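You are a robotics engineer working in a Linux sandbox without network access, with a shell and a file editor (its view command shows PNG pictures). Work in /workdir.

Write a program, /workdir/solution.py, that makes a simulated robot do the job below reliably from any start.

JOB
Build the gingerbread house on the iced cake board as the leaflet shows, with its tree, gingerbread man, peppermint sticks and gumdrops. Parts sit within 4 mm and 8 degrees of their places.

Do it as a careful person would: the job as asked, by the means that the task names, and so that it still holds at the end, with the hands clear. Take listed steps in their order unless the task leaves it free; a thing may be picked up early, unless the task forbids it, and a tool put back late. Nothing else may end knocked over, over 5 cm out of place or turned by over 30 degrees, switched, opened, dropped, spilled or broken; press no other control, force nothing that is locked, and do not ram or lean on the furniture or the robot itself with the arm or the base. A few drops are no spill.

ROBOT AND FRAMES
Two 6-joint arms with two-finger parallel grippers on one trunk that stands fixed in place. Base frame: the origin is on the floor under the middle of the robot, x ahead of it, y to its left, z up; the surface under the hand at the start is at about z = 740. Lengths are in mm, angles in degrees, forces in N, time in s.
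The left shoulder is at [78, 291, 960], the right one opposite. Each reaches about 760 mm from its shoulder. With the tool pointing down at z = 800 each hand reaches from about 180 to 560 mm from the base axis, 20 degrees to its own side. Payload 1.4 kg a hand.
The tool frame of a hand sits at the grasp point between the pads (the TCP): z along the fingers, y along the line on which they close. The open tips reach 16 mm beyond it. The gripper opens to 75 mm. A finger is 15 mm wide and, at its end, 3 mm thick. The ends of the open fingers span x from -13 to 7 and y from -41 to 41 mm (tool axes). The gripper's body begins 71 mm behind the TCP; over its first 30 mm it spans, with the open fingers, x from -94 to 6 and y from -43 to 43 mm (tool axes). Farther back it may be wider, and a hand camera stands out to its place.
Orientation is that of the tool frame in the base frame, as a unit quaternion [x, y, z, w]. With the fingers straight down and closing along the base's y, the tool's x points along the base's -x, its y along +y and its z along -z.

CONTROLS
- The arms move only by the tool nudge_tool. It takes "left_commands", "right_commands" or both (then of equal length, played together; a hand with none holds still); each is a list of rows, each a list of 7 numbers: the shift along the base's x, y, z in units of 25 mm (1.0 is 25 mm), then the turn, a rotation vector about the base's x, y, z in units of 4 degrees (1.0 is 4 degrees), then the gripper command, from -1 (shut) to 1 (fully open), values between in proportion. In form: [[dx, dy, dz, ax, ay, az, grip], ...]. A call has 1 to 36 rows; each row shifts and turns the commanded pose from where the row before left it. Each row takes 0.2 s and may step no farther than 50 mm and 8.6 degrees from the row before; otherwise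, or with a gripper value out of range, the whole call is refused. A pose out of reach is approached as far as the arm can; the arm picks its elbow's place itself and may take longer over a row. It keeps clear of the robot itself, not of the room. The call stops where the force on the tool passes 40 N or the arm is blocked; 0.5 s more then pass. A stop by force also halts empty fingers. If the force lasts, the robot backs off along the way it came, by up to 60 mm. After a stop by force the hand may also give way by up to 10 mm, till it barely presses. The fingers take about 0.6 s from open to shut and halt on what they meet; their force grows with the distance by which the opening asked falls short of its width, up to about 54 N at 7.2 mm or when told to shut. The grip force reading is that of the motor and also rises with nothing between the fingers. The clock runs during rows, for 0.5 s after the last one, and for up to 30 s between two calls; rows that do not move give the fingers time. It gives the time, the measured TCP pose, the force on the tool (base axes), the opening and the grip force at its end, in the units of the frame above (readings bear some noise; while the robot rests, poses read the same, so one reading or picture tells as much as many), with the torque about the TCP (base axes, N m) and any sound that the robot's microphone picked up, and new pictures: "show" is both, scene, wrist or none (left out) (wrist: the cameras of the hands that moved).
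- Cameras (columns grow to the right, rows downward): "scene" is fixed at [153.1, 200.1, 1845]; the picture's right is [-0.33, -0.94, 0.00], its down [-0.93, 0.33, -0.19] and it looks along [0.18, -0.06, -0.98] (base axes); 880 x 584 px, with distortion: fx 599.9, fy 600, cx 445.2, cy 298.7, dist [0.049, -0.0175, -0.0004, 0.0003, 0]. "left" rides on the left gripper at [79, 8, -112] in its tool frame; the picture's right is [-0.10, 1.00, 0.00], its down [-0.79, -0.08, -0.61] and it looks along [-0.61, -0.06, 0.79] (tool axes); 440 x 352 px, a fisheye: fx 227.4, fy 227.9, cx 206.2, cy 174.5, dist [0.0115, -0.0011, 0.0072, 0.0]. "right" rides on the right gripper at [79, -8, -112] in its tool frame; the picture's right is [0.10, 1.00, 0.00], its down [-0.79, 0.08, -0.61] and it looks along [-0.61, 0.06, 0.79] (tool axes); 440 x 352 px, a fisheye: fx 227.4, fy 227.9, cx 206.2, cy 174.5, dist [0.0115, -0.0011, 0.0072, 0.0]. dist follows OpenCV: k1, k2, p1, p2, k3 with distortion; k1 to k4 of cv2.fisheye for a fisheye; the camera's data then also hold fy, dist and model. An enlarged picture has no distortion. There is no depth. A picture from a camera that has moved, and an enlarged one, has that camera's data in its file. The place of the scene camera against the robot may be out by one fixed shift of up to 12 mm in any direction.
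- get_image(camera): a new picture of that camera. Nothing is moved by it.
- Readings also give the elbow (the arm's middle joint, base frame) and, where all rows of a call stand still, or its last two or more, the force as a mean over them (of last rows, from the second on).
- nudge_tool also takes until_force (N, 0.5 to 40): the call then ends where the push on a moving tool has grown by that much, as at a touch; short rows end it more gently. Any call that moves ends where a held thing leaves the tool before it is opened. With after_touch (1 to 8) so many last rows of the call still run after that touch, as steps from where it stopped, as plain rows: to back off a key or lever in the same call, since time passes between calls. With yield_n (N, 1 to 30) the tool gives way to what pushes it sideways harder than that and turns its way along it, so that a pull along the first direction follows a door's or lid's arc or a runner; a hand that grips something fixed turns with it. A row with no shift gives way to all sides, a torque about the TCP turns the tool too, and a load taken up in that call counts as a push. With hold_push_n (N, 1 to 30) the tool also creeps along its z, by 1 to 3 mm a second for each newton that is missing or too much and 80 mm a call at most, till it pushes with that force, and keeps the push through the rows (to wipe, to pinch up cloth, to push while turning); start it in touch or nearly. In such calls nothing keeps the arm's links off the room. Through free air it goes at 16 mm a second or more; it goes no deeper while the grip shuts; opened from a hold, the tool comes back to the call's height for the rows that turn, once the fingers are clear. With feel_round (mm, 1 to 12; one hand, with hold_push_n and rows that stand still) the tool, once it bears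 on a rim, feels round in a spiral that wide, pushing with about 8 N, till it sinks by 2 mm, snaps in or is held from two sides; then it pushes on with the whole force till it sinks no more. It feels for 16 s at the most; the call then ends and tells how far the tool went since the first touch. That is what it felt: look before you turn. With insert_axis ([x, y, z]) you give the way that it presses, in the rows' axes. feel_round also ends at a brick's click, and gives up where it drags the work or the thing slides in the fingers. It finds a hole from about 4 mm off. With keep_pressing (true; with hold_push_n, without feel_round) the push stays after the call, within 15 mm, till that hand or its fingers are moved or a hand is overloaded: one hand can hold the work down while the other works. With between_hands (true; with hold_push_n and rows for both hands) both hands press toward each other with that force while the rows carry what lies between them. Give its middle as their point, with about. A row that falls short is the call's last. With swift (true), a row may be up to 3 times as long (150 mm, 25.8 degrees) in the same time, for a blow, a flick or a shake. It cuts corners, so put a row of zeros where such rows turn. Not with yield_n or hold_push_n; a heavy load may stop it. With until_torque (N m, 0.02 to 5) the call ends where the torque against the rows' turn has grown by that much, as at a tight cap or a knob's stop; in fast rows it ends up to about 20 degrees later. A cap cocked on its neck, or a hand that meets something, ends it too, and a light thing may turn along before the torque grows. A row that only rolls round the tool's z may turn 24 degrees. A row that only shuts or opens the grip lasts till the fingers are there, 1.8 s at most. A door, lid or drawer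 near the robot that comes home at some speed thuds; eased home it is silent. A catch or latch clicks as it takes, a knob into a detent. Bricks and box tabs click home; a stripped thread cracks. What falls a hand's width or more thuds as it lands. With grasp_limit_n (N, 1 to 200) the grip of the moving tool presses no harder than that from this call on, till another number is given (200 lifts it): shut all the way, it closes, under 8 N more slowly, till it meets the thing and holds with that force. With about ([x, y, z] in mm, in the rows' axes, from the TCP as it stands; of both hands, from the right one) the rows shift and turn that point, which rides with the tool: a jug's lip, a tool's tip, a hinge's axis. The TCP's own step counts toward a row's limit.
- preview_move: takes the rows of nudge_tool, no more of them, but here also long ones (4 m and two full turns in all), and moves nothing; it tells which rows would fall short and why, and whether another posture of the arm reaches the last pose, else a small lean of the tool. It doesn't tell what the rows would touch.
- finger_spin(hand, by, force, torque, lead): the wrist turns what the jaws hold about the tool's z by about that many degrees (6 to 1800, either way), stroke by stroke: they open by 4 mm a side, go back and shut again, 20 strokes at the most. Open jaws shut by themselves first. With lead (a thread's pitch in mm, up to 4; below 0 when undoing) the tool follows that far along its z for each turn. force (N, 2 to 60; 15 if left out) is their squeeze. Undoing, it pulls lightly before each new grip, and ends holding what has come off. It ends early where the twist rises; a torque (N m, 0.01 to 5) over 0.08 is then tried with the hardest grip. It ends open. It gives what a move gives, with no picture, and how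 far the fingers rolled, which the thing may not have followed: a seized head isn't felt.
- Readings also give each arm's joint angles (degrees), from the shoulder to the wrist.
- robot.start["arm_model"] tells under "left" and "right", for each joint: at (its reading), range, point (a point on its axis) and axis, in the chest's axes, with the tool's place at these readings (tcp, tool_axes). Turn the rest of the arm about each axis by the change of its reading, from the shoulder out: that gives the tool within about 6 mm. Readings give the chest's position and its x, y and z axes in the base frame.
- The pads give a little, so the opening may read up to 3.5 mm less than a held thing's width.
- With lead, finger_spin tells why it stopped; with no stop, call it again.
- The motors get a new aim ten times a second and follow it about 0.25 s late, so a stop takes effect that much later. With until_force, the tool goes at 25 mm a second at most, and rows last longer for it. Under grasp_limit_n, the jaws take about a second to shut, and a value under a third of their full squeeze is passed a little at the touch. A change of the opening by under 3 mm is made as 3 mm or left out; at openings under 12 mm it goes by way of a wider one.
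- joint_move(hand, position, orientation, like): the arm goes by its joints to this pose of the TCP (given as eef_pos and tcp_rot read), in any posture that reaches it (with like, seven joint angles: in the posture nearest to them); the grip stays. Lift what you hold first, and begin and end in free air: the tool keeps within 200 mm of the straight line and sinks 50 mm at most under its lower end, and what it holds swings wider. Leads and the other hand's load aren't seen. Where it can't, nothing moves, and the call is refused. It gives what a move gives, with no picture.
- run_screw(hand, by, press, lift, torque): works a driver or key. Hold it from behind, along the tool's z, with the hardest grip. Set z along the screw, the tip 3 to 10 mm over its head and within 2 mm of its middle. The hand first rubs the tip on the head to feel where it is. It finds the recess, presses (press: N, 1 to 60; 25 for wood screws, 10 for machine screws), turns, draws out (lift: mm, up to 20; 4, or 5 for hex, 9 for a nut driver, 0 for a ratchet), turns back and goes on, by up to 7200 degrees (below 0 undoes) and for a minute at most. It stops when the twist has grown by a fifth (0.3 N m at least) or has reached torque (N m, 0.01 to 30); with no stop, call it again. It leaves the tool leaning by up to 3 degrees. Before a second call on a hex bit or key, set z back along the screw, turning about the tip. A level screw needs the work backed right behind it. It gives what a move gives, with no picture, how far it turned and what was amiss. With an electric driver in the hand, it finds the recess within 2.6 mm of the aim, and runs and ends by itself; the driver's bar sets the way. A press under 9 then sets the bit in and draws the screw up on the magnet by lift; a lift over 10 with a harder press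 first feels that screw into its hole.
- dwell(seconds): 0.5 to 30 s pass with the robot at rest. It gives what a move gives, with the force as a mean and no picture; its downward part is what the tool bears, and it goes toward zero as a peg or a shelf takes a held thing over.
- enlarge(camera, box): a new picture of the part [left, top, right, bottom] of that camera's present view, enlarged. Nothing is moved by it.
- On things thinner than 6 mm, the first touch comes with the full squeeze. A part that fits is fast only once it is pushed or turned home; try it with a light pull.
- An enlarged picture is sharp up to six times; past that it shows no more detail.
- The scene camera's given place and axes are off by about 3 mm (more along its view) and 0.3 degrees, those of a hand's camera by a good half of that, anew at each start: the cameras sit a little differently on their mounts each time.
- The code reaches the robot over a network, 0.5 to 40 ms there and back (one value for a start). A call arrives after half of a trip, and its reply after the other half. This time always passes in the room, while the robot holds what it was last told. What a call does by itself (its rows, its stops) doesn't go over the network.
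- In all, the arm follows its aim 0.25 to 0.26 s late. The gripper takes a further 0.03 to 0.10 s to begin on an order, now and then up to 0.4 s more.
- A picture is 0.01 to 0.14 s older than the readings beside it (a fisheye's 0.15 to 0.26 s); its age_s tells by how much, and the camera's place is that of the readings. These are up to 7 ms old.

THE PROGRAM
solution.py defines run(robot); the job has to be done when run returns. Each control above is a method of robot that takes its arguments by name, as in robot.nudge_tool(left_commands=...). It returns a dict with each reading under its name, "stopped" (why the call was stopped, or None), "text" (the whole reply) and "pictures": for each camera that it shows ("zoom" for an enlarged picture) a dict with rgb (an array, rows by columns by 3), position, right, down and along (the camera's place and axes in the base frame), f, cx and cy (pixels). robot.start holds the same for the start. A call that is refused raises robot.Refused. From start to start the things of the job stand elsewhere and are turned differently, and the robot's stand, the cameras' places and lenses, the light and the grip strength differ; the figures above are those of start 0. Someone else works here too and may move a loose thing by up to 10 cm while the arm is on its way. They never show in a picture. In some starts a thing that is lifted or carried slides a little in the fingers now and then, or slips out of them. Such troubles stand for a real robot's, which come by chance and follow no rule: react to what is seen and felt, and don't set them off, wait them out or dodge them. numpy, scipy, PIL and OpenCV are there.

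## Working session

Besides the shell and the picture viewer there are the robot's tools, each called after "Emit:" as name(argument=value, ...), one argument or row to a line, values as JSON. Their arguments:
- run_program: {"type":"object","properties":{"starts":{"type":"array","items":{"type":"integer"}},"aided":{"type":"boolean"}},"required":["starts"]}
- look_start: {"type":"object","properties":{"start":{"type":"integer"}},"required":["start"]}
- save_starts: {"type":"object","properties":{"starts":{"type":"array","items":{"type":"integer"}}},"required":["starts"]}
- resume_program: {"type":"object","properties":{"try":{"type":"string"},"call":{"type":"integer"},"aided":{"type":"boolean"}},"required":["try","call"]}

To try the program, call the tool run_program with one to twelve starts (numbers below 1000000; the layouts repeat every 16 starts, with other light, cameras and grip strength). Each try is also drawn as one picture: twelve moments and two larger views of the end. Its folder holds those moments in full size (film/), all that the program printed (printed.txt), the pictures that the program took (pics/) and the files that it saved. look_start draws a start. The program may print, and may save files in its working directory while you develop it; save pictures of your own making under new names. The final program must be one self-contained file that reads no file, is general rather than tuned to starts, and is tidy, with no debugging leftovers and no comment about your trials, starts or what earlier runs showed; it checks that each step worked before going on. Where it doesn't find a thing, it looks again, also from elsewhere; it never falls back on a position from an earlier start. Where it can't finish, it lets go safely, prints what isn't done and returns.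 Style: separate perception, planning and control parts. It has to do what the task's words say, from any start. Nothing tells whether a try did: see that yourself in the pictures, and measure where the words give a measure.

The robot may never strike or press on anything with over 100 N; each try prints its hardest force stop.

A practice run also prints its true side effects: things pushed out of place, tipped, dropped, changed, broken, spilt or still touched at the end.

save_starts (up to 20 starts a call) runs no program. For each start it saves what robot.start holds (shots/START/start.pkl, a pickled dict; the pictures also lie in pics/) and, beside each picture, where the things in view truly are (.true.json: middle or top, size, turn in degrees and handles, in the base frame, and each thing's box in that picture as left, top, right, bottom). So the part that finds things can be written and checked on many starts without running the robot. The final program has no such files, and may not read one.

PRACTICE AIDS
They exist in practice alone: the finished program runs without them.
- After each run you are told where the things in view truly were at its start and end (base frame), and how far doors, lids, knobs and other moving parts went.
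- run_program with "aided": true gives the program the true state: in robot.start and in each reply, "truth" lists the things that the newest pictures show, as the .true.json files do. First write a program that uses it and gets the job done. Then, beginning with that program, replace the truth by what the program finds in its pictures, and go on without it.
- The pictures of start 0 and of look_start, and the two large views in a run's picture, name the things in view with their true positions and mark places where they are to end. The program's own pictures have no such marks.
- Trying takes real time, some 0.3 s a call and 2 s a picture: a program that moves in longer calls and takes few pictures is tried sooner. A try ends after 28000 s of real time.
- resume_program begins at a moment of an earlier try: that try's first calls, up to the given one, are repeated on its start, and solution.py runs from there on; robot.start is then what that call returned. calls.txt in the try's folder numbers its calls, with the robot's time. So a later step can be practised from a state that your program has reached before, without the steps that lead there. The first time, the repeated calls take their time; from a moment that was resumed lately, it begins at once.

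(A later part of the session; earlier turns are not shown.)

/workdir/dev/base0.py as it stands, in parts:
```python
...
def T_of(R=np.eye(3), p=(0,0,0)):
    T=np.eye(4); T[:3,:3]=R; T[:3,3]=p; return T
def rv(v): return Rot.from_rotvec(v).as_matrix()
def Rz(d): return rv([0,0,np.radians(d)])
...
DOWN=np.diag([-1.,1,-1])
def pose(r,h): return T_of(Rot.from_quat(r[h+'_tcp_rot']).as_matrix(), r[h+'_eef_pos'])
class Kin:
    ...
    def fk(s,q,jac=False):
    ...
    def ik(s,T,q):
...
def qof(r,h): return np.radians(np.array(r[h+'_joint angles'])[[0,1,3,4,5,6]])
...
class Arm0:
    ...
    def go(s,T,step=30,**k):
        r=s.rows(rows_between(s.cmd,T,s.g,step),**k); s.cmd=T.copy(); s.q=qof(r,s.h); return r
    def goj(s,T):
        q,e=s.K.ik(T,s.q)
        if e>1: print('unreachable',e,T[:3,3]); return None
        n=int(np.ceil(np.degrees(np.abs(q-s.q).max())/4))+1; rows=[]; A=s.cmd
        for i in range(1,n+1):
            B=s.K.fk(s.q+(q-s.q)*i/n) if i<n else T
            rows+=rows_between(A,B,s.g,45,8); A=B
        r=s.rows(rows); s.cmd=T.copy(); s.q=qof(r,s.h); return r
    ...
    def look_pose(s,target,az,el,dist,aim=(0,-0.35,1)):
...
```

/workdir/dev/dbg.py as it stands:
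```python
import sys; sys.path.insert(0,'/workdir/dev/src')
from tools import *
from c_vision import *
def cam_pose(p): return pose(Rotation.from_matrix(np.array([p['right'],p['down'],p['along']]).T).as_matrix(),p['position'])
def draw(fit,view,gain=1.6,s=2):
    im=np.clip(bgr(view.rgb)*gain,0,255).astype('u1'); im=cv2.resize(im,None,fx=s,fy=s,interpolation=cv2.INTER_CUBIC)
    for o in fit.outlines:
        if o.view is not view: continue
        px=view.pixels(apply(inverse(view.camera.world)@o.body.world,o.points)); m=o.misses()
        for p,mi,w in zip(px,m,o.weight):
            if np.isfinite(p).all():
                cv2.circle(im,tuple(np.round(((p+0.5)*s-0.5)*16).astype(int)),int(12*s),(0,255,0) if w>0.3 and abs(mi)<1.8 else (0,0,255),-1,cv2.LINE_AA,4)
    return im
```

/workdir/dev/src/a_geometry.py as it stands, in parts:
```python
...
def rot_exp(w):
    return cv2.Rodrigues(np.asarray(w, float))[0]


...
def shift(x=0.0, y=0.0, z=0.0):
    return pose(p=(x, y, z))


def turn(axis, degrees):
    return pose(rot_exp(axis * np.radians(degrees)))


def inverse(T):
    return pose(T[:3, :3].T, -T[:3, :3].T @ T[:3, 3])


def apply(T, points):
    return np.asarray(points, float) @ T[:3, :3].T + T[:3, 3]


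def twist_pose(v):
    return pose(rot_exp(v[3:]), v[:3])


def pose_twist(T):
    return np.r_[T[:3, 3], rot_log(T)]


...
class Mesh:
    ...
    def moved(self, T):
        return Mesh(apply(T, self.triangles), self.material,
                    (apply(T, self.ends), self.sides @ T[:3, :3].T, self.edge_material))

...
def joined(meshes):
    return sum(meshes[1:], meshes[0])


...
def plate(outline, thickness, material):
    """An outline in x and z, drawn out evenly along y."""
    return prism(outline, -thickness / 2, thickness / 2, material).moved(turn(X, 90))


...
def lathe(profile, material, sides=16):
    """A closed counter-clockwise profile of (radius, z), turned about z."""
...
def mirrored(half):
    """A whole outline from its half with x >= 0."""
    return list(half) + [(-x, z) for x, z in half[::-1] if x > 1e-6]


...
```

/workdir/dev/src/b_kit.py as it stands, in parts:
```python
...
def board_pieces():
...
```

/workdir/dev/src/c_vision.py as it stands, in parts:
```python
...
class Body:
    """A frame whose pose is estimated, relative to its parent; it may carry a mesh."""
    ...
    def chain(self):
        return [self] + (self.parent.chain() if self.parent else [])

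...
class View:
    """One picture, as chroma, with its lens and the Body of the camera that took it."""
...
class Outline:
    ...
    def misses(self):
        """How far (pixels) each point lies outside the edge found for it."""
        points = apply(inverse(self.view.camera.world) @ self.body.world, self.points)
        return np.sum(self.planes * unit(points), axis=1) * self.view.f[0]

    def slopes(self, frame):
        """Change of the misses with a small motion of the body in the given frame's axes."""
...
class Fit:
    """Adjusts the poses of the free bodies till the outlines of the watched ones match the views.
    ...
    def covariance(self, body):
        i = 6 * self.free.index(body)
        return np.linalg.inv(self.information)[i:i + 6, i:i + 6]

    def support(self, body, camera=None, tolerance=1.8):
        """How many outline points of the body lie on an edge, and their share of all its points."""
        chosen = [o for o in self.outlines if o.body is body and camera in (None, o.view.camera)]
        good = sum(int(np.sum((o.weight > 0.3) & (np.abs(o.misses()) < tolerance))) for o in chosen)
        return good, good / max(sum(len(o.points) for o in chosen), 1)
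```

View /tmp/v.png

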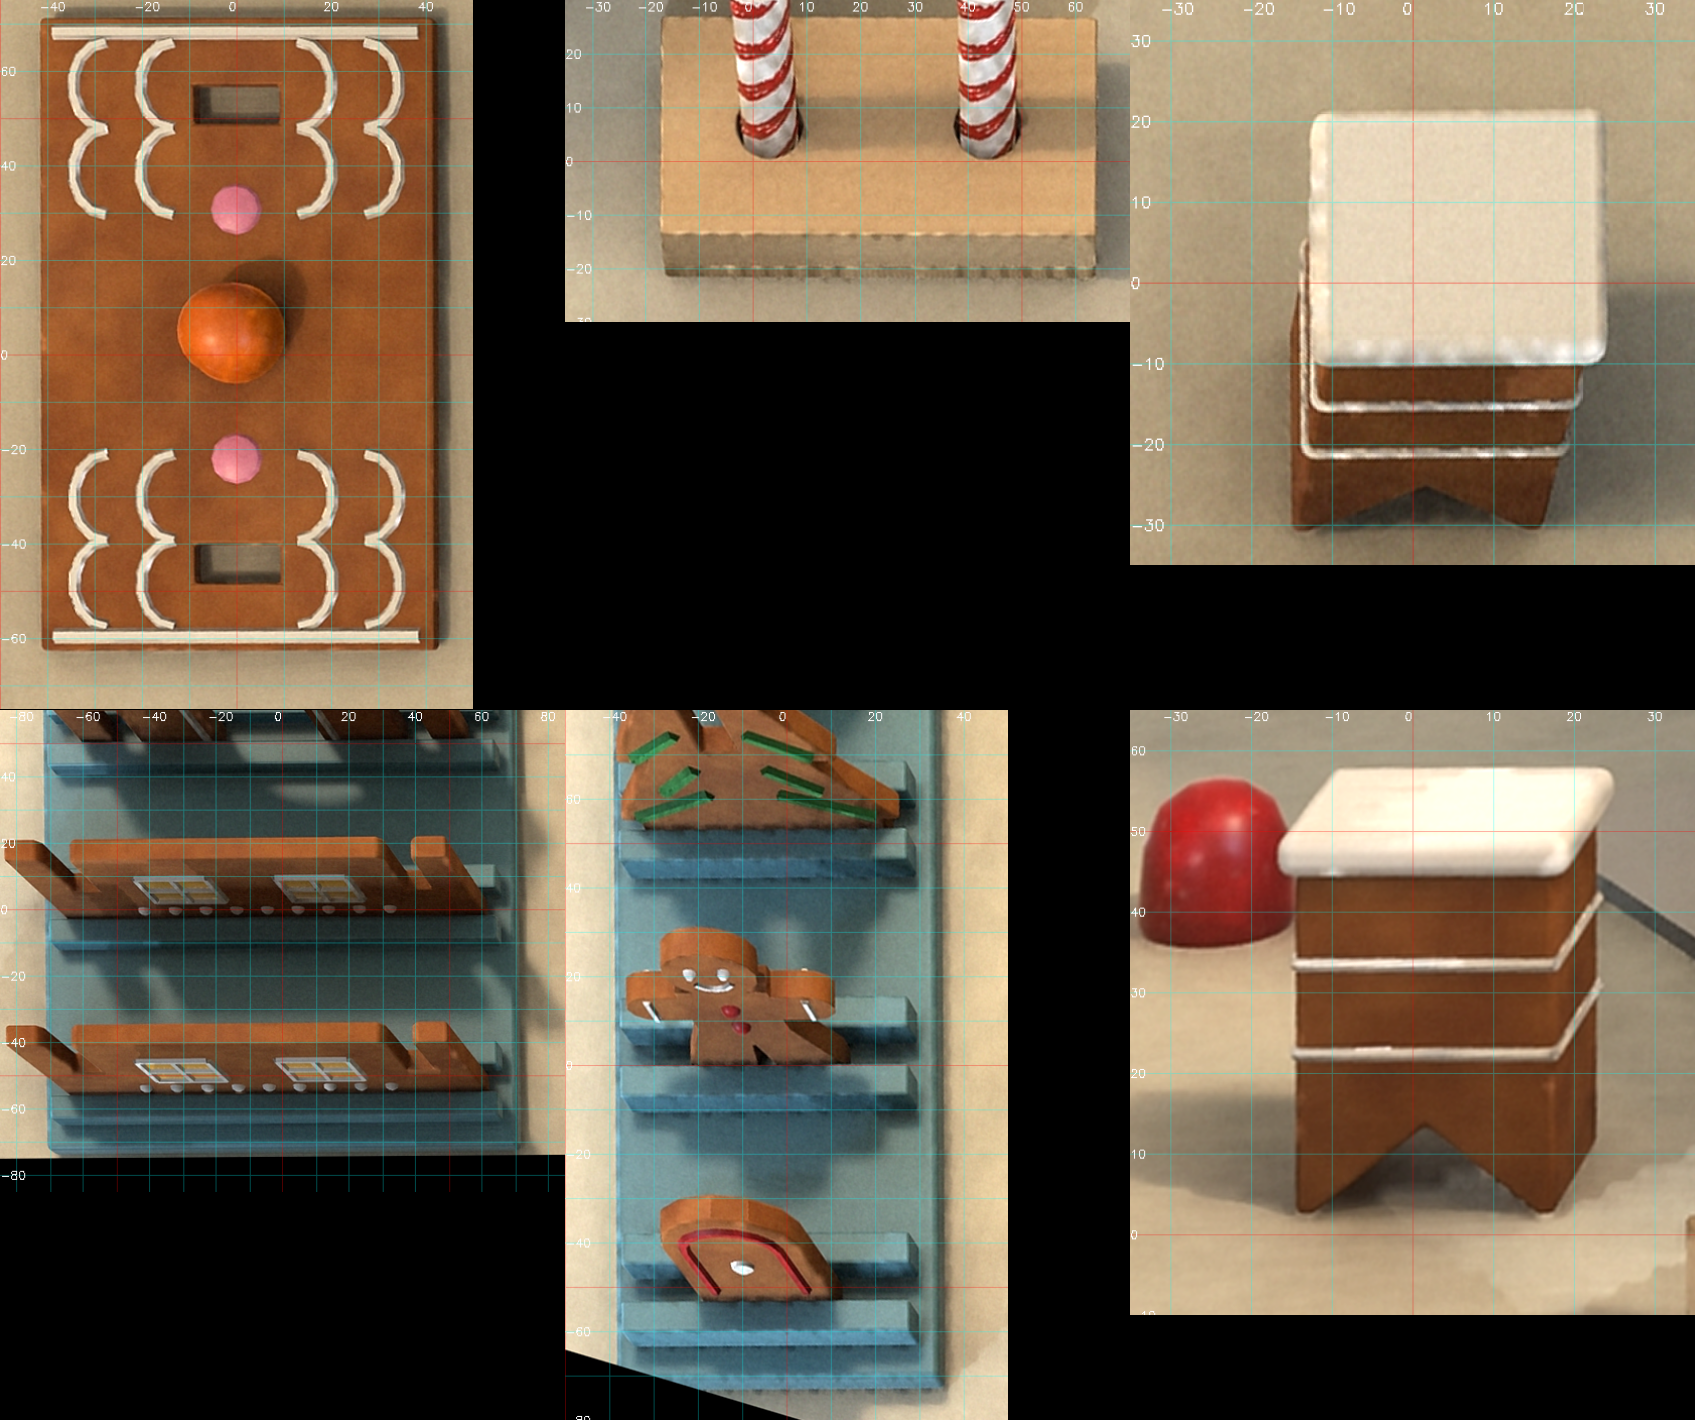

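```bash
cd /workdir/dev; cat > /tmp/e4.py <<'EOF'
def run(robot):
    arms={h:Arm0(robot,h) for h in ('left','right')}
    b=[t for t in robot.start['truth'] if 'board' in t['name']][0]
    Tb=T_of(Rz(b['yaw']),[*b['centre'][:2],750])
    out=[]; rng=np.random.default_rng(int(b['centre'][0]))
    def shots(arm,boxes):
        zs=[robot.enlarge(camera=arm.h,box=bx)['pictures']['zoom'] for bx in boxes]
        out.append(dict(h=arm.h,cmd=arm.cmd.copy(),r={k:v for k,v in arm.r.items() if k not in('pictures','truth','text')},zs=zs))
    for h,sg in (('left',1),('right',-1)):
        A=arms[h]; O=arms['right' if h=='left' else 'left']
        O.goj(T_of(DOWN,[280,-sg*420,1000]))
        A.goj(T_of(DOWN,[300,sg*250,1000]))
        n=0
        while n<36:
            P=(Tb@[*rng.uniform(-30,30,2),0,1])[:3]
            T=A.look_pose(P,rng.uniform(-180,180),rng.uniform(35,80),rng.uniform(240,330),aim=(0,rng.uniform(-0.45,-0.2),1))
            T[:3,:3]=T[:3,:3]@Rz(rng.uniform(-25,25))
            C=T@A.cam
            if T[2,3]<885 or min(T[0,3],C[0,3])<215 or max(T[0,3],C[0,3])>480 or sg*T[1,3]<-100 or sg*C[1,3]<-120: continue
            q,e=A.K.ik(T,A.K.q0)
            if e>0.1 or (q<A.K.lim[:,0]+0.05).any() or (q>A.K.lim[:,1]-0.05).any(): continue
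            if min(A.K.fk(A.q+(q-A.q)*s)[2,3] for s in np.linspace(0,1,9))<875: continue
            if A.goj(T) is None: continue
            n+=1
            shots(A,[[86,0,326,200]])
            if n%4==0:
                for k in range(3):
                    T2=A.cmd.copy(); T2[:3,3]+=rng.normal(0,4,3); T2[:3,:3]=rv(rng.normal(0,0.025,3))@T2[:3,:3]
                    A.go(T2); shots(A,[[86,0,326,200]])
    pickle.dump((out,robot.start['truth'],{k:v for k,v in robot.start.items()}),open('views.pkl','wb'))
EOF
cat base0.py /tmp/e4.py > ../solution.py
```

```text
(no output)
```

Emit:
run_program(
  starts=[0,2,9],
  aided=true,
)

```text
start 0: the program ran to its end; ended at 390 s after 266 calls; force stops 0; side effects: none; picture: runs/007_start0/film.png
truly, at the start (base frame, mm): iced cake board middle [421.0, 13.0, 752.0], turned 173.0 degrees; gingerbread wall middle [360.0, 250.0, 779.0], turned -95.0 degrees; doorway gable middle [463.0, 241.0, 801.0], turned -95.0 degrees; tree half middle [487.0, 419.0, 789.0], turned -97.0 degrees; gingerbread roof middle [351.0, -426.0, 752.0], turned -160.0 degrees; gingerbread wall middle [411.0, 246.0, 779.0], turned -95.0 degrees; window gable middle [515.0, 237.0, 801.0], turned -95.0 degrees; tree half middle [539.0, 412.0, 789.0], turned -97.0 degrees; gingerbread roof middle [395.0, -206.0, 752.0], turned 1.0 degrees; gingerbread door cookie middle [384.0, 432.0, 773.0], turned -97.0 degrees; gingerbread man middle [436.0, 426.0, 778.0], turned -97.0 degrees; gingerbread chimney middle [479.0, -453.0, 763.0], turned -34.0 degrees; peppermint stick middle [478.0, -202.0, 775.0], turned -91.0 degrees; peppermint stick middle [478.0, -242.0, 775.0], turned -91.0 degrees; red gumdrop middle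 [288.0, -185.0, 750.0], turned -28.0 degrees; green gumdrop middle [467.0, -304.0, 750.0], turned -119.0 degrees
truly, at the end (base frame, mm): iced cake board middle [421.0, 13.0, 752.0], turned 173.0 degrees; gingerbread wall middle [360.0, 250.0, 779.0], turned -95.0 degrees; doorway gable middle [463.0, 241.0, 801.0], turned -95.0 degrees; tree half middle [487.0, 419.0, 789.0], turned -97.0 degrees; gingerbread roof middle [351.0, -426.0, 752.0], turned -160.0 degrees; gingerbread wall middle [411.0, 246.0, 779.0], turned -95.0 degrees; window gable middle [515.0, 237.0, 801.0], turned -95.0 degrees; tree half middle [539.0, 412.0, 789.0], turned -97.0 degrees; gingerbread roof middle [395.0, -206.0, 752.0], turned 1.0 degrees; gingerbread door cookie middle [384.0, 432.0, 773.0], turned -97.0 degrees; gingerbread man middle [436.0, 426.0, 778.0], turned -97.0 degrees; gingerbread chimney middle [479.0, -453.0, 763.0], turned -34.0 degrees; peppermint stick middle [478.0, -202.0, 775.0], turned -91.0 degrees; peppermint stick middle [478.0, -242.0, 775.0], turned -91.0 degrees; red gumdrop middle [288.0, -185.0, 750.0], turned -28.0 degrees; green gumdrop middle [467.0, -304.0, 750.0], turned -119.0 degrees
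unreachable 517.124794230753 [387.74884093  15.50214109 904.06277211]
unreachable 538.1487891661156 [400.94242944   3.85698222 934.08967643]
unreachable 590.251358183524 [402.70268585  29.33360291 919.55880924]
unreachable 455.10118115802317 [360.17212726  43.63834064 887.86731926]

start 2: the program ran to its end; ended at 341 s after 258 calls; force stops 0; side effects: none; picture: runs/007_start2/film.png
truly, at the start (base frame, mm): iced cake board middle [460.0, 23.0, 752.0], turned 4.0 degrees; gingerbread wall middle [389.0, 242.0, 779.0], turned -92.0 degrees; doorway gable middle [492.0, 238.0, 801.0], turned -92.0 degrees; tree half middle [513.0, 378.0, 789.0], turned -97.0 degrees; gingerbread roof middle [377.0, -241.0, 752.0], turned -19.0 degrees; gingerbread wall middle [441.0, 240.0, 779.0], turned -92.0 degrees; window gable middle [544.0, 236.0, 801.0], turned -92.0 degrees; tree half middle [564.0, 372.0, 789.0], turned -97.0 degrees; gingerbread roof middle [496.0, -276.0, 752.0], turned -1.0 degrees; gingerbread door cookie middle [409.0, 390.0, 773.0], turned -97.0 degrees; gingerbread man middle [461.0, 384.0, 778.0], turned -97.0 degrees; gingerbread chimney middle [432.0, -455.0, 763.0], turned -170.0 degrees; peppermint stick middle [603.0, -210.0, 775.0], turned -122.0 degrees; peppermint stick middle [582.0, -245.0, 775.0], turned -122.0 degrees; red gumdrop middle [583.0, -318.0, 750.0], turned -6.0 degrees; green gumdrop middle [449.0, -126.0, 750.0], turned 146.0 degrees
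truly, at the end (base frame, mm): iced cake board middle [460.0, 23.0, 752.0], turned 4.0 degrees; gingerbread wall middle [389.0, 242.0, 779.0], turned -92.0 degrees; doorway gable middle [492.0, 238.0, 801.0], turned -92.0 degrees; tree half middle [513.0, 378.0, 789.0], turned -97.0 degrees; gingerbread roof middle [377.0, -241.0, 752.0], turned -19.0 degrees; gingerbread wall middle [441.0, 240.0, 779.0], turned -92.0 degrees; window gable middle [544.0, 236.0, 801.0], turned -92.0 degrees; tree half middle [564.0, 372.0, 789.0], turned -97.0 degrees; gingerbread roof middle [496.0, -276.0, 752.0], turned -1.0 degrees; gingerbread door cookie middle [409.0, 390.0, 773.0], turned -97.0 degrees; gingerbread man middle [461.0, 384.0, 778.0], turned -97.0 degrees; gingerbread chimney middle [432.0, -455.0, 763.0], turned -170.0 degrees; peppermint stick middle [603.0, -210.0, 775.0], turned -122.0 degrees; peppermint stick middle [582.0, -245.0, 775.0], turned -122.0 degrees; red gumdrop middle [583.0, -318.0, 750.0], turned -6.0 degrees; green gumdrop middle [449.0, -126.0, 750.0], turned 146.0 degrees

start 9: the program ran to its end; ended at 369 s after 258 calls; force stops 0; side effects: none; picture: runs/007_start9/film.png
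truly, at the start (base frame, mm): iced cake board middle [415.0, -12.0, 752.0], turned -3.0 degrees; gingerbread wall middle [314.0, 256.0, 779.0], turned -90.0 degrees; doorway gable middle [418.0, 255.0, 801.0], turned -90.0 degrees; tree half middle [411.0, 423.0, 789.0], turned -96.0 degrees; gingerbread roof middle [310.0, -224.0, 752.0], turned -8.0 degrees; gingerbread wall middle [366.0, 255.0, 779.0], turned -90.0 degrees; window gable middle [470.0, 255.0, 801.0], turned -90.0 degrees; tree half middle [463.0, 418.0, 789.0], turned -96.0 degrees; gingerbread roof middle [424.0, -212.0, 752.0], turned 3.0 degrees; gingerbread door cookie middle [308.0, 433.0, 773.0], turned -96.0 degrees; gingerbread man middle [360.0, 428.0, 778.0], turned -96.0 degrees; gingerbread chimney middle [517.0, -424.0, 763.0], turned -160.0 degrees; peppermint stick middle [580.0, -261.0, 775.0], turned -85.0 degrees; peppermint stick middle [583.0, -301.0, 775.0], turned -85.0 degrees; red gumdrop middle [464.0, -402.0, 750.0], turned -82.0 degrees; green gumdrop middle [503.0, -224.0, 750.0], turned 8.0 degrees
truly, at the end (base frame, mm): iced cake board middle [415.0, -12.0, 752.0], turned -3.0 degrees; gingerbread wall middle [314.0, 256.0, 779.0], turned -90.0 degrees; doorway gable middle [418.0, 255.0, 801.0], turned -90.0 degrees; tree half middle [411.0, 423.0, 789.0], turned -96.0 degrees; gingerbread roof middle [310.0, -224.0, 752.0], turned -8.0 degrees; gingerbread wall middle [366.0, 255.0, 779.0], turned -90.0 degrees; window gable middle [470.0, 255.0, 801.0], turned -90.0 degrees; tree half middle [463.0, 418.0, 789.0], turned -96.0 degrees; gingerbread roof middle [424.0, -212.0, 752.0], turned 3.0 degrees; gingerbread door cookie middle [308.0, 433.0,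 773.0], turned -96.0 degrees; gingerbread man middle [360.0, 428.0, 778.0], turned -96.0 degrees; gingerbread chimney middle [517.0, -424.0, 763.0], turned -160.0 degrees; peppermint stick middle [580.0, -261.0, 775.0], turned -85.0 degrees; peppermint stick middle [583.0, -301.0, 775.0], turned -85.0 degrees; red gumdrop middle [464.0, -402.0, 750.0], turned -82.0 degrees; green gumdrop middle [503.0, -224.0, 750.0], turned 8.0 degrees
unreachable 509.48879511709396 [393.93949142   6.11595844 930.55122366]
unreachable 497.5503322372954 [403.82643749 -60.35361598 930.47981586]
unreachable 627.8225771209505 [386.58065919   9.57350214 902.89124664]
```

```bash
ls /workdir/runs
```

```text
002_start0
003_start6
004_start0
005_start13
005_start5
005_start6
006_start1
007_start0
007_start2
007_start9
```

```bash
cd /workdir/dev
cat > shape.py <<'EOF'
from dbg import *
def anchors(o):
    """for each outline point: two flat triangle-vertex indices and a fraction"""
    m=o.body.mesh; a,b=m.ends[:,0],m.ends[:,1]; d=b-a
    t=np.clip(np.einsum('nkc,kc->nk',o.points[:,None]-a,d)/np.sum(d*d,1),0,1)
    k=np.linalg.norm(a+t[...,None]*d-o.points[:,None],axis=2).argmin(1)
    from scipy.spatial import cKDTree
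    tr=cKDTree(m.triangles.reshape(-1,3))
    return tr.query(a[k])[1],tr.query(b[k])[1],t[np.arange(len(k)),k][:,None]
def refine(build,P,sig,scenes,rounds=4,reaches=(6,3),verbose=True):
    """build(P)->{kind:mesh}; scenes: list of (views,watched,others,free); bodies need .kind"""
    names=[k for k in P if sig.get(k,sig['*'])>0]; P0=dict(P); S=np.array([sig.get(k,sig['*']) for k in names])
    for it in range(rounds):
        M=build(P); D={}
        for k in names:
            M2=build({**P,k:P[k]+0.01})
            D[k]={n:(M2[n].triangles-M[n].triangles).reshape(-1,3)/0.01 for n in M if M2[n].triangles.shape==M[n].triangles.shape and np.abs(M2[n].triangles-M[n].triangles).max()<0.2}
        H=np.diag(1/S**2); g=np.array([P[k]-P0[k] for k in names])/S**2; fits=[]; allm=[]
        for views,watched,others,free in scenes:
            for b in watched+others:
                if getattr(b,'kind',None) in M: b.mesh=M[b.kind]
            f=Fit(views,watched,others,free,reaches); fits.append(f)
            n=6*len(f.free); Hs=np.zeros((n+len(names),)*2); Hs[:n,:n]=f.prior; gs=np.zeros(n+len(names))
            for o in f.outlines:
                miss=o.misses(); w=o.weight/(1+(miss/(2.5 if it<rounds-2 else 1.2))**2)**2/4; J=np.zeros((len(miss),n+len(names))); allm+=list(miss[o.weight>.3])
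                for i,body in enumerate(f.free):
                    s=(body in o.body.chain())-(body in o.view.camera.chain())
                    if s: J[:,6*i:6*i+6]=s*o.slopes(body.world)
                kind=getattr(o.body,'kind',None)
                if kind in M:
                    ia,ib,t=anchors(o); sl=o.slopes(o.body.world)[:,:3]
                    for j,k in enumerate(names):
                        if kind in D[k]: J[:,n+j]=np.sum(sl*(D[k][kind][ia]*(1-t)+D[k][kind][ib]*t),1)
                Hs+=J.T@(J*w[:,None]); gs+=J.T@(w*miss)
            K=Hs[n:,:n]@np.linalg.inv(Hs[:n,:n]); H+=Hs[n:,n:]-K@Hs[:n,n:]; g+=gs[n:]-K@gs[:n]
        d=-np.linalg.solve(H,g)
        for k,x in zip(names,d): P[k]+=x
        if verbose: print(it,'median miss',np.median(np.abs(allm)).round(3),len(allm),'step',np.abs(d).max().round(2))
    sd=np.sqrt(np.diag(np.linalg.inv(H)))
    print(' '.join(f'{k}={P[k]:.2f}'+(f'(±{s:.1f})' if s>.15 else '') for k,s in zip(names,sd)))
    return P,fits
EOF
cat > /tmp/t3.py <<'EOF'
import sys; sys.path.insert(0,'/workdir/dev')
from shape import *
P=dict(w=3.5,z1=4,w2=2.4,z2=6.8,h=8,g=7,wx1=-70,wx2=18,wy=25,wl=80,ws=66.5,wsy=25,sl=10,dx=-48,dy=-47,dl=26,dsy=-66.5,mx=-99.5,my=-72.5,ml=29,ms=21,tx=93,ty=45,ta=17,tl=18,ts=31.5,
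 s1=-55,s2=3.5,sy=-88,sr0=12,sr1=10,sh=14,sr2=7.5,sr3=5.75,sz3=10,r1=50,r2=83.5,r3=117,ry=-73,rr0=15.5,rr1=15,rr2=13,rr3=12,rh=3.5)
def build(P):
    globals().update({'_'+k:v for k,v in P.items()})
    def bead(x,y,l,yaw): return plate(mirrored([(_w,0),(_w,_z1),(_w2,_z2),(0,_h)]),l,BLUE).moved(shift(x,y)@turn(Z,yaw+90))
    G=(-_g,_g)
    beads=[(x+s,_wy,_wl,90) for x in (_wx1,_wx2) for s in G]+[(x,_wsy+s,_sl,0) for x in (_wx1,_wx2) for s in (-_ws,_ws)]
    beads+=[(_dx+s,_dy,_dl,90) for s in G]+[(_dx,_dsy,_sl,0)]+[(_mx,_my+s,_ml,0) for s in G]+[(_mx+s,_my,_sl,90) for s in (-_ms,_ms)]
    beads+=[(_tx+a,_ty+s,_tl,0) for a in (-_ta,_ta) for s in G]+[(_tx+s,_ty,_sl,90) for s in (-_ts,_ts)]
    p=[bead(*b) for b in beads]+[lathe([(_sr0,0),(_sr1,_sh),(_sr2,_sh),(_sr3,_sz3),(_sr3,0)],BLUE).moved(shift(x,_sy)) for x in (_s1,_s2)]
    p+=[lathe([(_rr0,0),(_rr1,_rh),(_rr2,_rh),(_rr3,0)],c,20).moved(shift(x,_ry)) for x,c in ((_r1,RED),(_r2,GREEN),(_r3,YELLOW))]
    return {'board':joined(p+[board_pieces()[-1]])}
scenes=[]; M=build(P)
def add(p,zs,t,sp,re):
    board=Body('board',shift(*t[0]['centre'][:2],750)@turn(Z,t[0]['yaw']),M['board']); board.kind='board'
    cam=Body('c',cam_pose(p)); f=Fit([View(p,cam)],[board],[],{cam:sp},re)
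    if f.support(board)[1]>0.6: scenes.append(([View(z,cam) for z in zs],[board],[],{cam:(5,5,5,2,2,2)}))
v,t=pickle.load(open('../runs/006_start1/views.pkl','rb'))
for x in v: add(x['p'],x['zs'],t,(5,5,5,3,3,3),(20,14,8,5,3))
for r in (5,6):
    o,t=pickle.load(open(f'z{r}.pkl','rb')); add(o[1][1],[o[1][1]],t,(3,3,3,.2,.2,.2),(8,5,3))
for r in (0,2,9):
    v,t,_=pickle.load(open(f'../runs/007_start{r}/views.pkl','rb'))
    for x in v[::5]: add(x['zs'][0],x['zs'],t,(5,5,5,3,3,3),(30,20,14,8,5,3))
print(len(scenes))
P,fits=refine(build,P,{'*':1.5,'wx1':0,'wx2':0,'wy':0},scenes,5)
EOF
python3 /tmp/t3.py
```

```text
83
0 median miss 0.398 35627 step 1.43
1 median miss 0.285 36511 step 0.78
2 median miss 0.279 36708 step 0.22
3 median miss 0.279 36784 step 0.08
4 median miss 0.272 36815 step 0.06
w=3.54 z1=3.55 w2=2.08 z2=6.85(±0.2) h=8.63 g=7.12 wl=81.30 ws=67.55 wsy=25.03 sl=10.00 dx=-47.54 dy=-47.68 dl=26.17 dsy=-67.00 mx=-99.63 my=-73.17 ml=28.33(±0.2) ms=21.43 tx=94.65 ty=45.52 ta=16.93 tl=17.20 ts=31.65 s1=-54.65 s2=4.71 sy=-88.52 sr0=12.13 sr1=10.27 sh=12.45(±0.2) sr2=7.50(±1.5) sr3=5.44 sz3=10.38(±0.5) r1=51.73 r2=85.45 r3=119.14 ry=-73.19 rr0=15.83 rr1=15.26 rr2=12.83 rr3=11.74 rh=3.60
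```

```bash
cd /workdir/dev; cat >> /tmp/t3.py <<'EOF'
pickle.dump(P,open('/tmp/boardP.pkl','wb'))
M=build(P); res={}
for r in (0,2,9):
    v,t,st=pickle.load(open(f'../runs/007_start{r}/views.pkl','rb')); res[r]=[]
    for x in v:
        board=Body('board',shift(*t[0]['centre'][:2],750)@turn(Z,t[0]['yaw']),M['board'])
        p=x['zs'][0]; cam=Body('c',cam_pose(p)); V=View(p,cam)
        f=Fit([V],[board],[],{cam:(5,5,5,3,3,3)},(36,28,20,14,8,5,3)); f=Fit([V],[board],[],{cam:(15,15,15,3,3,3)},(5,3,3))
        res[r].append(dict(h=x['h'],r=x['r'],cmd=x['cmd'],read=cam_pose(p),true=cam.local,sup=f.support(board),sd=np.sqrt(np.diag(f.covariance(cam)))))
    res[r]=(res[r],{k:v for k,v in st.items() if k!='pictures'},board.local)
    print(np.sort([x['sup'][1] for x in res[r][0]]).round(2)[:25], np.median([x['sd'] for x in res[r][0]],0))
pickle.dump(res,open('calib.pkl','wb'))
EOF
python3 /tmp/t3.py | tail -6
cat > /tmp/t4.py <<'EOF'
import sys; sys.path.insert(0,'/workdir/dev')
from dbg import *
from base0 import Kin,qof
import base0
from scipy.optimize import least_squares
np.set_printoptions(suppress=True,linewidth=170,precision=2)
res=pickle.load(open('calib.pkl','rb'))
for run,(L,st,Tb) in res.items():
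  for h in ('left','right'):
    K=Kin(st,h); D=[x for x in L if x['h']==h and x['sup'][1]>0.75 and x['sup'][0]>120]
    Q=np.array([qof(x['r'],h) for x in D])
    Tc=inverse(K.fk(Q[0]))@D[0]['read']
    Q=np.array([K.ik(x['read']@inverse(Tc),q)[0] for x,q in zip(D,Q)])
    E=np.array([np.degrees(K.ik(x['true']@inverse(Tc),q)[0]-q) for x,q in zip(D,Q)])
    C=np.array([np.degrees(K.ik(x['cmd'],q)[0]-q) for x,q in zip(D,Q)])
    print(run,h,len(D),'joint err mean',E.mean(0),'sd',E.std(0))
    if run==0 and h=='left':
        for q,e,c in list(zip(Q,E,C))[:34]: print(np.degrees(q).round(0),e,c)
EOF
python3 /tmp/t4.py
```

```text
[0.27 0.83 0.89 0.91 0.92 0.92 0.92 0.93 0.93 0.94 0.95 0.95 0.95 0.95
 0.95 0.95 0.95 0.96 0.96 0.96 0.96 0.96 0.97 0.97 0.97] [2.10429095 2.09799905 0.79981037 0.00671308 0.00590026 0.00432828]
[0.8  0.81 0.82 0.85 0.87 0.89 0.9  0.91 0.91 0.91 0.91 0.92 0.92 0.92
 0.92 0.92 0.93 0.93 0.93 0.93 0.93 0.93 0.93 0.94 0.94] [2.19796608 2.07022847 0.84004095 0.00683372 0.00630002 0.00455362]
[0.88 0.89 0.9  0.9  0.92 0.92 0.93 0.93 0.93 0.93 0.94 0.94 0.94 0.94
 0.94 0.95 0.95 0.95 0.95 0.96 0.96 0.96 0.96 0.96 0.96] [2.29806046 2.2209258  0.87518885 0.00750684 0.00628216 0.00490579]
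0 left 62 joint err mean [-0.1  -0.77  0.45  0.87 -0.54  3.12] sd [0.37 0.79 1.12 1.05 0.57 1.3 ]
[31. 38. 72. 70. 90. 86.] [-0.66 -0.16 -0.96  2.13 -0.43  1.51] [ 0.07  0.59 -0.58 -0.11 -0.14  1.33]
[38. 36. 74. 71. 90. 10.] [-0.29 -1.09  1.41 -0.42 -0.52  4.34] [ 0.05  0.04 -0.09 -0.27  0.16 -0.97]
[ 50.  31.  79.  55. 107.  29.] [-0.18 -0.53  0.59  1.87 -1.54  1.98] [ 0.08 -0.3   0.43 -1.25  1.18  1.05]
[ 52.  26.  93.  52. 107.  80.] [ 0.42  0.03 -0.39  1.45 -0.17  1.7 ] [-0.08 -0.53  0.93 -1.23 -0.41  1.04]
[ 52.  26.  94.  50. 109.  80.] [ 0.04 -0.25 -0.44  2.24 -1.46  3.43] [ 0.06 -0.21  0.96 -1.49  1.03  0.32]
[ 52.  26.  95.  48. 109.  80.] [ 0.64  0.1  -0.64  2.19 -0.31  3.67] [-0.04 -0.35  0.63 -1.05  0.03  0.07]
[ 53.  24.  98.  46. 110.  80.] [-0.14  0.63 -1.22  2.12 -0.66  3.66] [ 0.07 -0.34  0.29 -1.06  0.81 -0.5 ]
[ 48.  24.  90.  56. 104.  63.] [ 0.72 -0.77  1.02 -0.2   0.19  5.45] [-0.02  0.03  0.26  0.25 -0.54 -0.98]
[36. 53. 45. 77. 94. 26.] [ 0.3  -1.59  1.99 -0.61 -0.    4.73] [-0.22  0.41 -0.06  0.27 -0.86 -1.28]
[31. 42. 62. 77. 89. 66.] [-0.    0.68 -1.7   1.55 -0.33  0.98] [-0.07 -0.3   0.14 -0.54 -0.57  1.17]
[ 45.  46.  53.  81.  92. -64.] [-0.32 -0.76  0.73  0.19 -0.59  5.17] [ 0.   -0.23  1.15 -0.6   0.35 -1.1 ]
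[ 45.  45.  56.  80.  92. -66.] [-0.18 -0.83  0.31  0.66 -0.57  3.28] [-0.09  0.5   0.08 -0.21 -0.08  0.09]
[ 45.  46.  52.  83.  92. -67.] [-0.22 -0.91  1.25 -0.96 -0.46  3.84] [ 0.02  0.46 -0.15  0.65 -0.11 -0.65]
[ 35.  39.  68.  74.  91. -15.] [ 0.09 -1.39  1.72 -0.12 -0.37  2.29] [-0.08 -0.33  0.55 -0.68 -0.52  0.86]
[42. 31. 78. 60. 96. 11.] [-0.11 -1.11  1.3   1.01 -0.63  1.78] [ 0.03 -0.61  0.97 -1.4   0.63  1.04]
[ 53.  28.  90.  61. 107. 107.] [ 0.16  0.21 -0.89  1.67 -0.7   1.43] [ 0.04 -0.34  0.69 -0.58  0.74  1.14]
[ 48.  52.  46.  83.  96. -44.] [ 0.2  -0.39  0.32  0.39 -0.4   5.68] [-0.01  0.22  0.53 -0.21 -0.61 -1.04]
[ 49.  53.  46.  83.  99. -45.] [-0.57 -0.5   0.46  0.23 -2.26  3.47] [ 0.15 -0.03  0.72 -0.4   1.04  0.08]
[ 50.  53.  47.  83. 101. -45.] [-0.13 -0.57 -0.04  1.03 -1.4   3.37] [ 0.13  0.56 -0.05 -0.46  0.75  0.68]
[ 49.  54.  46.  83. 101. -45.] [-0.05 -0.86  1.21  0.17 -0.57  3.38] [ 0.07  0.21  0.38 -0.01 -0.25  0.18]
[ 50.  43.  61.  76. 107.  96.] [ 0.41  1.02 -1.6   1.99 -0.25  2.34] [-0.03 -0.47  0.9  -1.    0.59  1.21]
[32. 53. 47. 82. 85. 83.] [ 0.7   0.48 -2.16  1.91  1.55  4.35] [-0.21  0.4  -0.2   0.51 -1.15 -1.14]
[ 26.  26.  92.  46.  65. -24.] [-0.13 -1.19  0.94  0.93  0.13  5.16] [-0.23 -0.53  0.95 -1.2  -0.91 -1.24]
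[45. 36. 68. 70. 99. 70.] [-0.08 -0.4   0.1   0.63 -0.96  1.69] [-0.01  0.29  0.23  0.08  0.68  1.25]
[46. 36. 69. 70. 99. 71.] [ 0.13 -0.02 -0.44  1.26 -0.34  3.45] [-0.1  -0.51  0.93 -0.49 -0.27  0.21]
[45. 31. 78. 62. 99. 69.] [ 0.35  0.28 -1.18  2.83 -0.51  3.67] [ 0.02 -0.3   0.49 -1.27  0.21 -0.73]
[45. 29. 82. 60. 99. 70.] [ 0.33  0.35 -1.18  1.81 -0.53  3.2 ] [-0.11 -0.48  0.76 -1.37  0.15  0.51]
[ 46.  43.  57.  83. 100. -82.] [-0.13 -0.33 -0.12  0.77 -0.53  5.52] [ 0.06  0.5  -0.07  0.34  0.39 -1.  ]
[35. 40. 70. 57. 96. 35.] [ 0.14 -0.56  0.44  1.11 -0.27  1.01] [-0.09 -0.04 -0.01 -0.65 -0.34  1.06]
[ 31.  31.  75.  64.  78. -65.] [-0.09 -0.88  0.76  0.43 -0.13  4.84] [-0.14 -0.61  1.01 -0.25 -0.95 -1.34]
[43. 21. 94. 54. 95. 32.] [-0.25 -1.23  1.13  0.51 -0.98  1.02] [ 0.09 -0.12  0.17 -0.63  0.68  1.21]
[44. 22. 93. 55. 97. 32.] [ 0.01 -1.52  1.26  0.46 -1.08  3.31] [ 0.09  0.53 -0.33  0.4   0.67  0.1 ]
[44. 22. 92. 55. 97. 33.] [ 0.42 -1.03  1.37  0.22 -0.22  3.06] [-0.14 -0.44  0.36 -0.21 -0.45  0.63]
[45. 21. 91. 56. 98. 34.] [-0.03 -0.85  0.8   0.55 -0.84  3.02] [-0.05 -0.18  0.21 -0.03  0.67  0.72]
0 right 63 joint err mean [ 1.96 -3.53  5.05 -3.95  2.77  0.93] sd [0.69 0.86 1.65 1.3  0.49 1.23]
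2 left 63 joint err mean [ 0.83 -2.54  3.38 -3.16  1.11 -0.79] sd [0.45 0.74 1.45 1.29 0.48 1.12]
2 right 63 joint err mean [-1.44  2.36 -4.29  4.23 -1.5  -0.83] sd [0.35 1.12 2.4  1.32 0.7  1.  ]
9 left 63 joint err mean [ 0.7  -3.48  4.39 -4.45 -0.44 -4.91] sd [0.57 0.94 1.96 1.49 0.55 1.09]
9 right 63 joint err mean [ 0.55  0.31 -0.12 -1.05  0.32 -2.  ] sd [0.33 0.52 0.87 0.78 0.44 1.07]
```

```bash
cd /workdir/dev; cat > /tmp/t5.py <<'EOF'
import sys; sys.path.insert(0,'/workdir/dev')
from dbg import *
from base0 import Kin,qof
from scipy.optimize import least_squares
np.set_printoptions(suppress=True,linewidth=190,precision=2)
res=pickle.load(open('calib.pkl','rb'))
def frames(K,q):
    T=np.eye(4); out=[]
    for i in range(6):
        P=apply(T,K.pt[i]);A=T[:3,:3]@K.ax[i]; R=rot_exp(K.ax[i]*(q[i]-K.q0[i])); T=T@pose(R,K.pt[i]-R@K.pt[i]); out.append((P,A))
    return out,T@K.T0
def grav(K,q):
    F,T=frames(K,q); P=[f[0] for f in F]
    com=[(P[0],0),((P[1]+P[2])/2,1.2),((P[2]+P[3])/2,1.0),((P[3]+P[4])/2,.45),(P[5],.4),(apply(T,[-40,0,-95]),.7)]
    return np.array([sum(np.cross(c-P[i],[0,0,-9.81*m])@F[i][1] for c,m in com[i:])/1000 for i in range(6)])
for run,(L,st,Tb) in res.items():
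  data={}
  for h in ('left','right'):
    K=Kin(st,h); D=[x for x in L if x['h']==h]
    Q=np.array([qof(x['r'],h) for x in D])
    Tc=np.mean([inverse(K.fk(q))@x['read'] for q,x in zip(Q,D)],0); Tc[:3,:3]=Rotation.from_matrix(Tc[:3,:3]).as_matrix()
    Q=np.array([K.ik(x['read']@inverse(Tc),q)[0] for x,q in zip(D,Q)])
    G=np.array([grav(K,q) for q in Q]); data[h]=(K,D,Q,Tc,G)
  def play(Q,b):
    out=[];y=Q[0].copy()
    for q in Q: y=np.clip(y,q-np.abs(b),q+np.abs(b)); out.append(y-q)
    return np.array(out)*np.sign(b)
  def resid(p,full=False):
    B=Tb@twist_pose(np.r_[p[0:3],0,0,np.radians(p[3])]); sc=1+p[4]/100; out=[]; ee=[]
    for j,h in enumerate(data):
        K,D,Q,Tc,G=data[h]; a=p[5+24*j:29+24*j]
        Qt=Q+np.radians(a[:6])+play(Q,np.radians(a[6:12]))+np.radians(a[12:18])*G
        for n,(x,q) in enumerate(zip(D,Qt)):
            if x['sup'][1]<0.75 or x['sup'][0]<120 or n==0: continue
            M=inverse(Tb)@x['true']; M[:3,3]*=sc
            Cm=K.fk(q)@Tc@twist_pose(np.r_[a[18:21],np.radians(a[21:24])])
            f=shift(0,-90,270); e=pose_twist(inverse(Cm@f)@B@M@f); e[3:]=np.degrees(e[3:])
            out.append(e/np.array([1,1,1,.3,.3,.3])); ee.append(e)
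    pr=np.r_[.4,.4,2,.4,2,np.tile(np.r_[[5]*6,[2]*6,[.5]*6,[1.5]*3,[.2]*3],2)]
    if full: return np.array(ee)
    return np.r_[np.concatenate(out),p/pr]
  p0=np.zeros(53); p0[11:17]=p0[35:41]=0.3
  s=least_squares(resid,p0,loss='soft_l1',max_nfev=15); p=s.x
  print(run,'board',p[:5]); e=resid(p,True); print(' rms',e.std(0),'med',np.median(np.abs(e),0))
  for j in range(2):
    a=p[5+24*j:29+24*j]; print('  off',a[:6],'play',a[6:12],'sag',a[12:18],'cam',a[18:])
print(G.mean(0),G.std(0))
EOF
time python3 /tmp/t5.py
```

```text
0 board [-4.79 -4.51  3.09  0.85 -2.03]
 rms [1.67 1.38 1.19 0.39 0.57 0.68] med [0.91 0.75 0.64 0.21 0.46 0.53]
  off [-1.02 -0.65 -1.49  0.33 -0.59  3.31] play [0.21 0.18 0.08 0.31 0.28 1.2 ] sag [-0.    0.07  0.26  0.75  0.58 -0.  ] cam [-1.32  1.13  0.57 -0.15  0.07  0.1 ]
  off [ 1.8  -3.11  1.36 -3.06  2.53 -0.17] play [0.2  0.22 0.19 0.23 0.21 0.84] sag [0.   0.23 0.01 0.58 0.95 0.02] cam [ 0.27 -0.31 -1.37 -0.37 -0.07 -0.08]
2 board [ 0.13 -8.21  1.92 -0.94 -1.66]
 rms [1.66 1.54 1.2  0.4  0.5  0.53] med [0.96 0.84 0.72 0.27 0.41 0.38]
  off [ 1.49 -1.38  0.46 -2.91  1.03 -0.76] play [ 0.23  0.12 -0.    0.18  0.3   0.89] sag [-0.    0.09  0.09  0.26  0.44  0.02] cam [-0.31  1.42 -1.07 -0.04 -0.05 -0.02]
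  off [-2.27  1.22 -3.47  2.69 -1.57 -0.47] play [0.21 0.14 0.04 0.3  0.39 0.85] sag [-0.   -0.01  0.36  1.06  0.61  0.02] cam [ 0.32 -0.03  0.48  0.01  0.15  0.08]
9 board [ 5.78 -1.09 -0.26 -0.39 -1.01]
 rms [1.38 1.45 1.09 0.35 0.46 0.53] med [0.95 0.82 0.62 0.2  0.38 0.4 ]
  off [ 0.38 -2.06  3.25 -4.32 -0.69 -5.6 ] play [0.16 0.12 0.05 0.22 0.26 0.86] sag [-0.    0.11 -0.35  0.96  1.3   0.  ] cam [-0.87 -0.15 -4.13 -0.01  0.15 -0.03]
  off [-0.2   0.83  1.35 -1.37  0.06 -2.42] play [ 0.14  0.05 -0.04  0.23  0.25  0.8 ] sag [-0.    0.02 -0.38  0.76 -0.09  0.  ] cam [-0.12  1.77  3.59 -0.05 -0.16 -0.11]
[ 0.    9.47  5.28  0.28 -0.01 -0.  ] [0.   1.26 0.12 0.17 0.11 0.  ]
real	0m58.358s
user	1m2.285s
sys	0m0.072s
```

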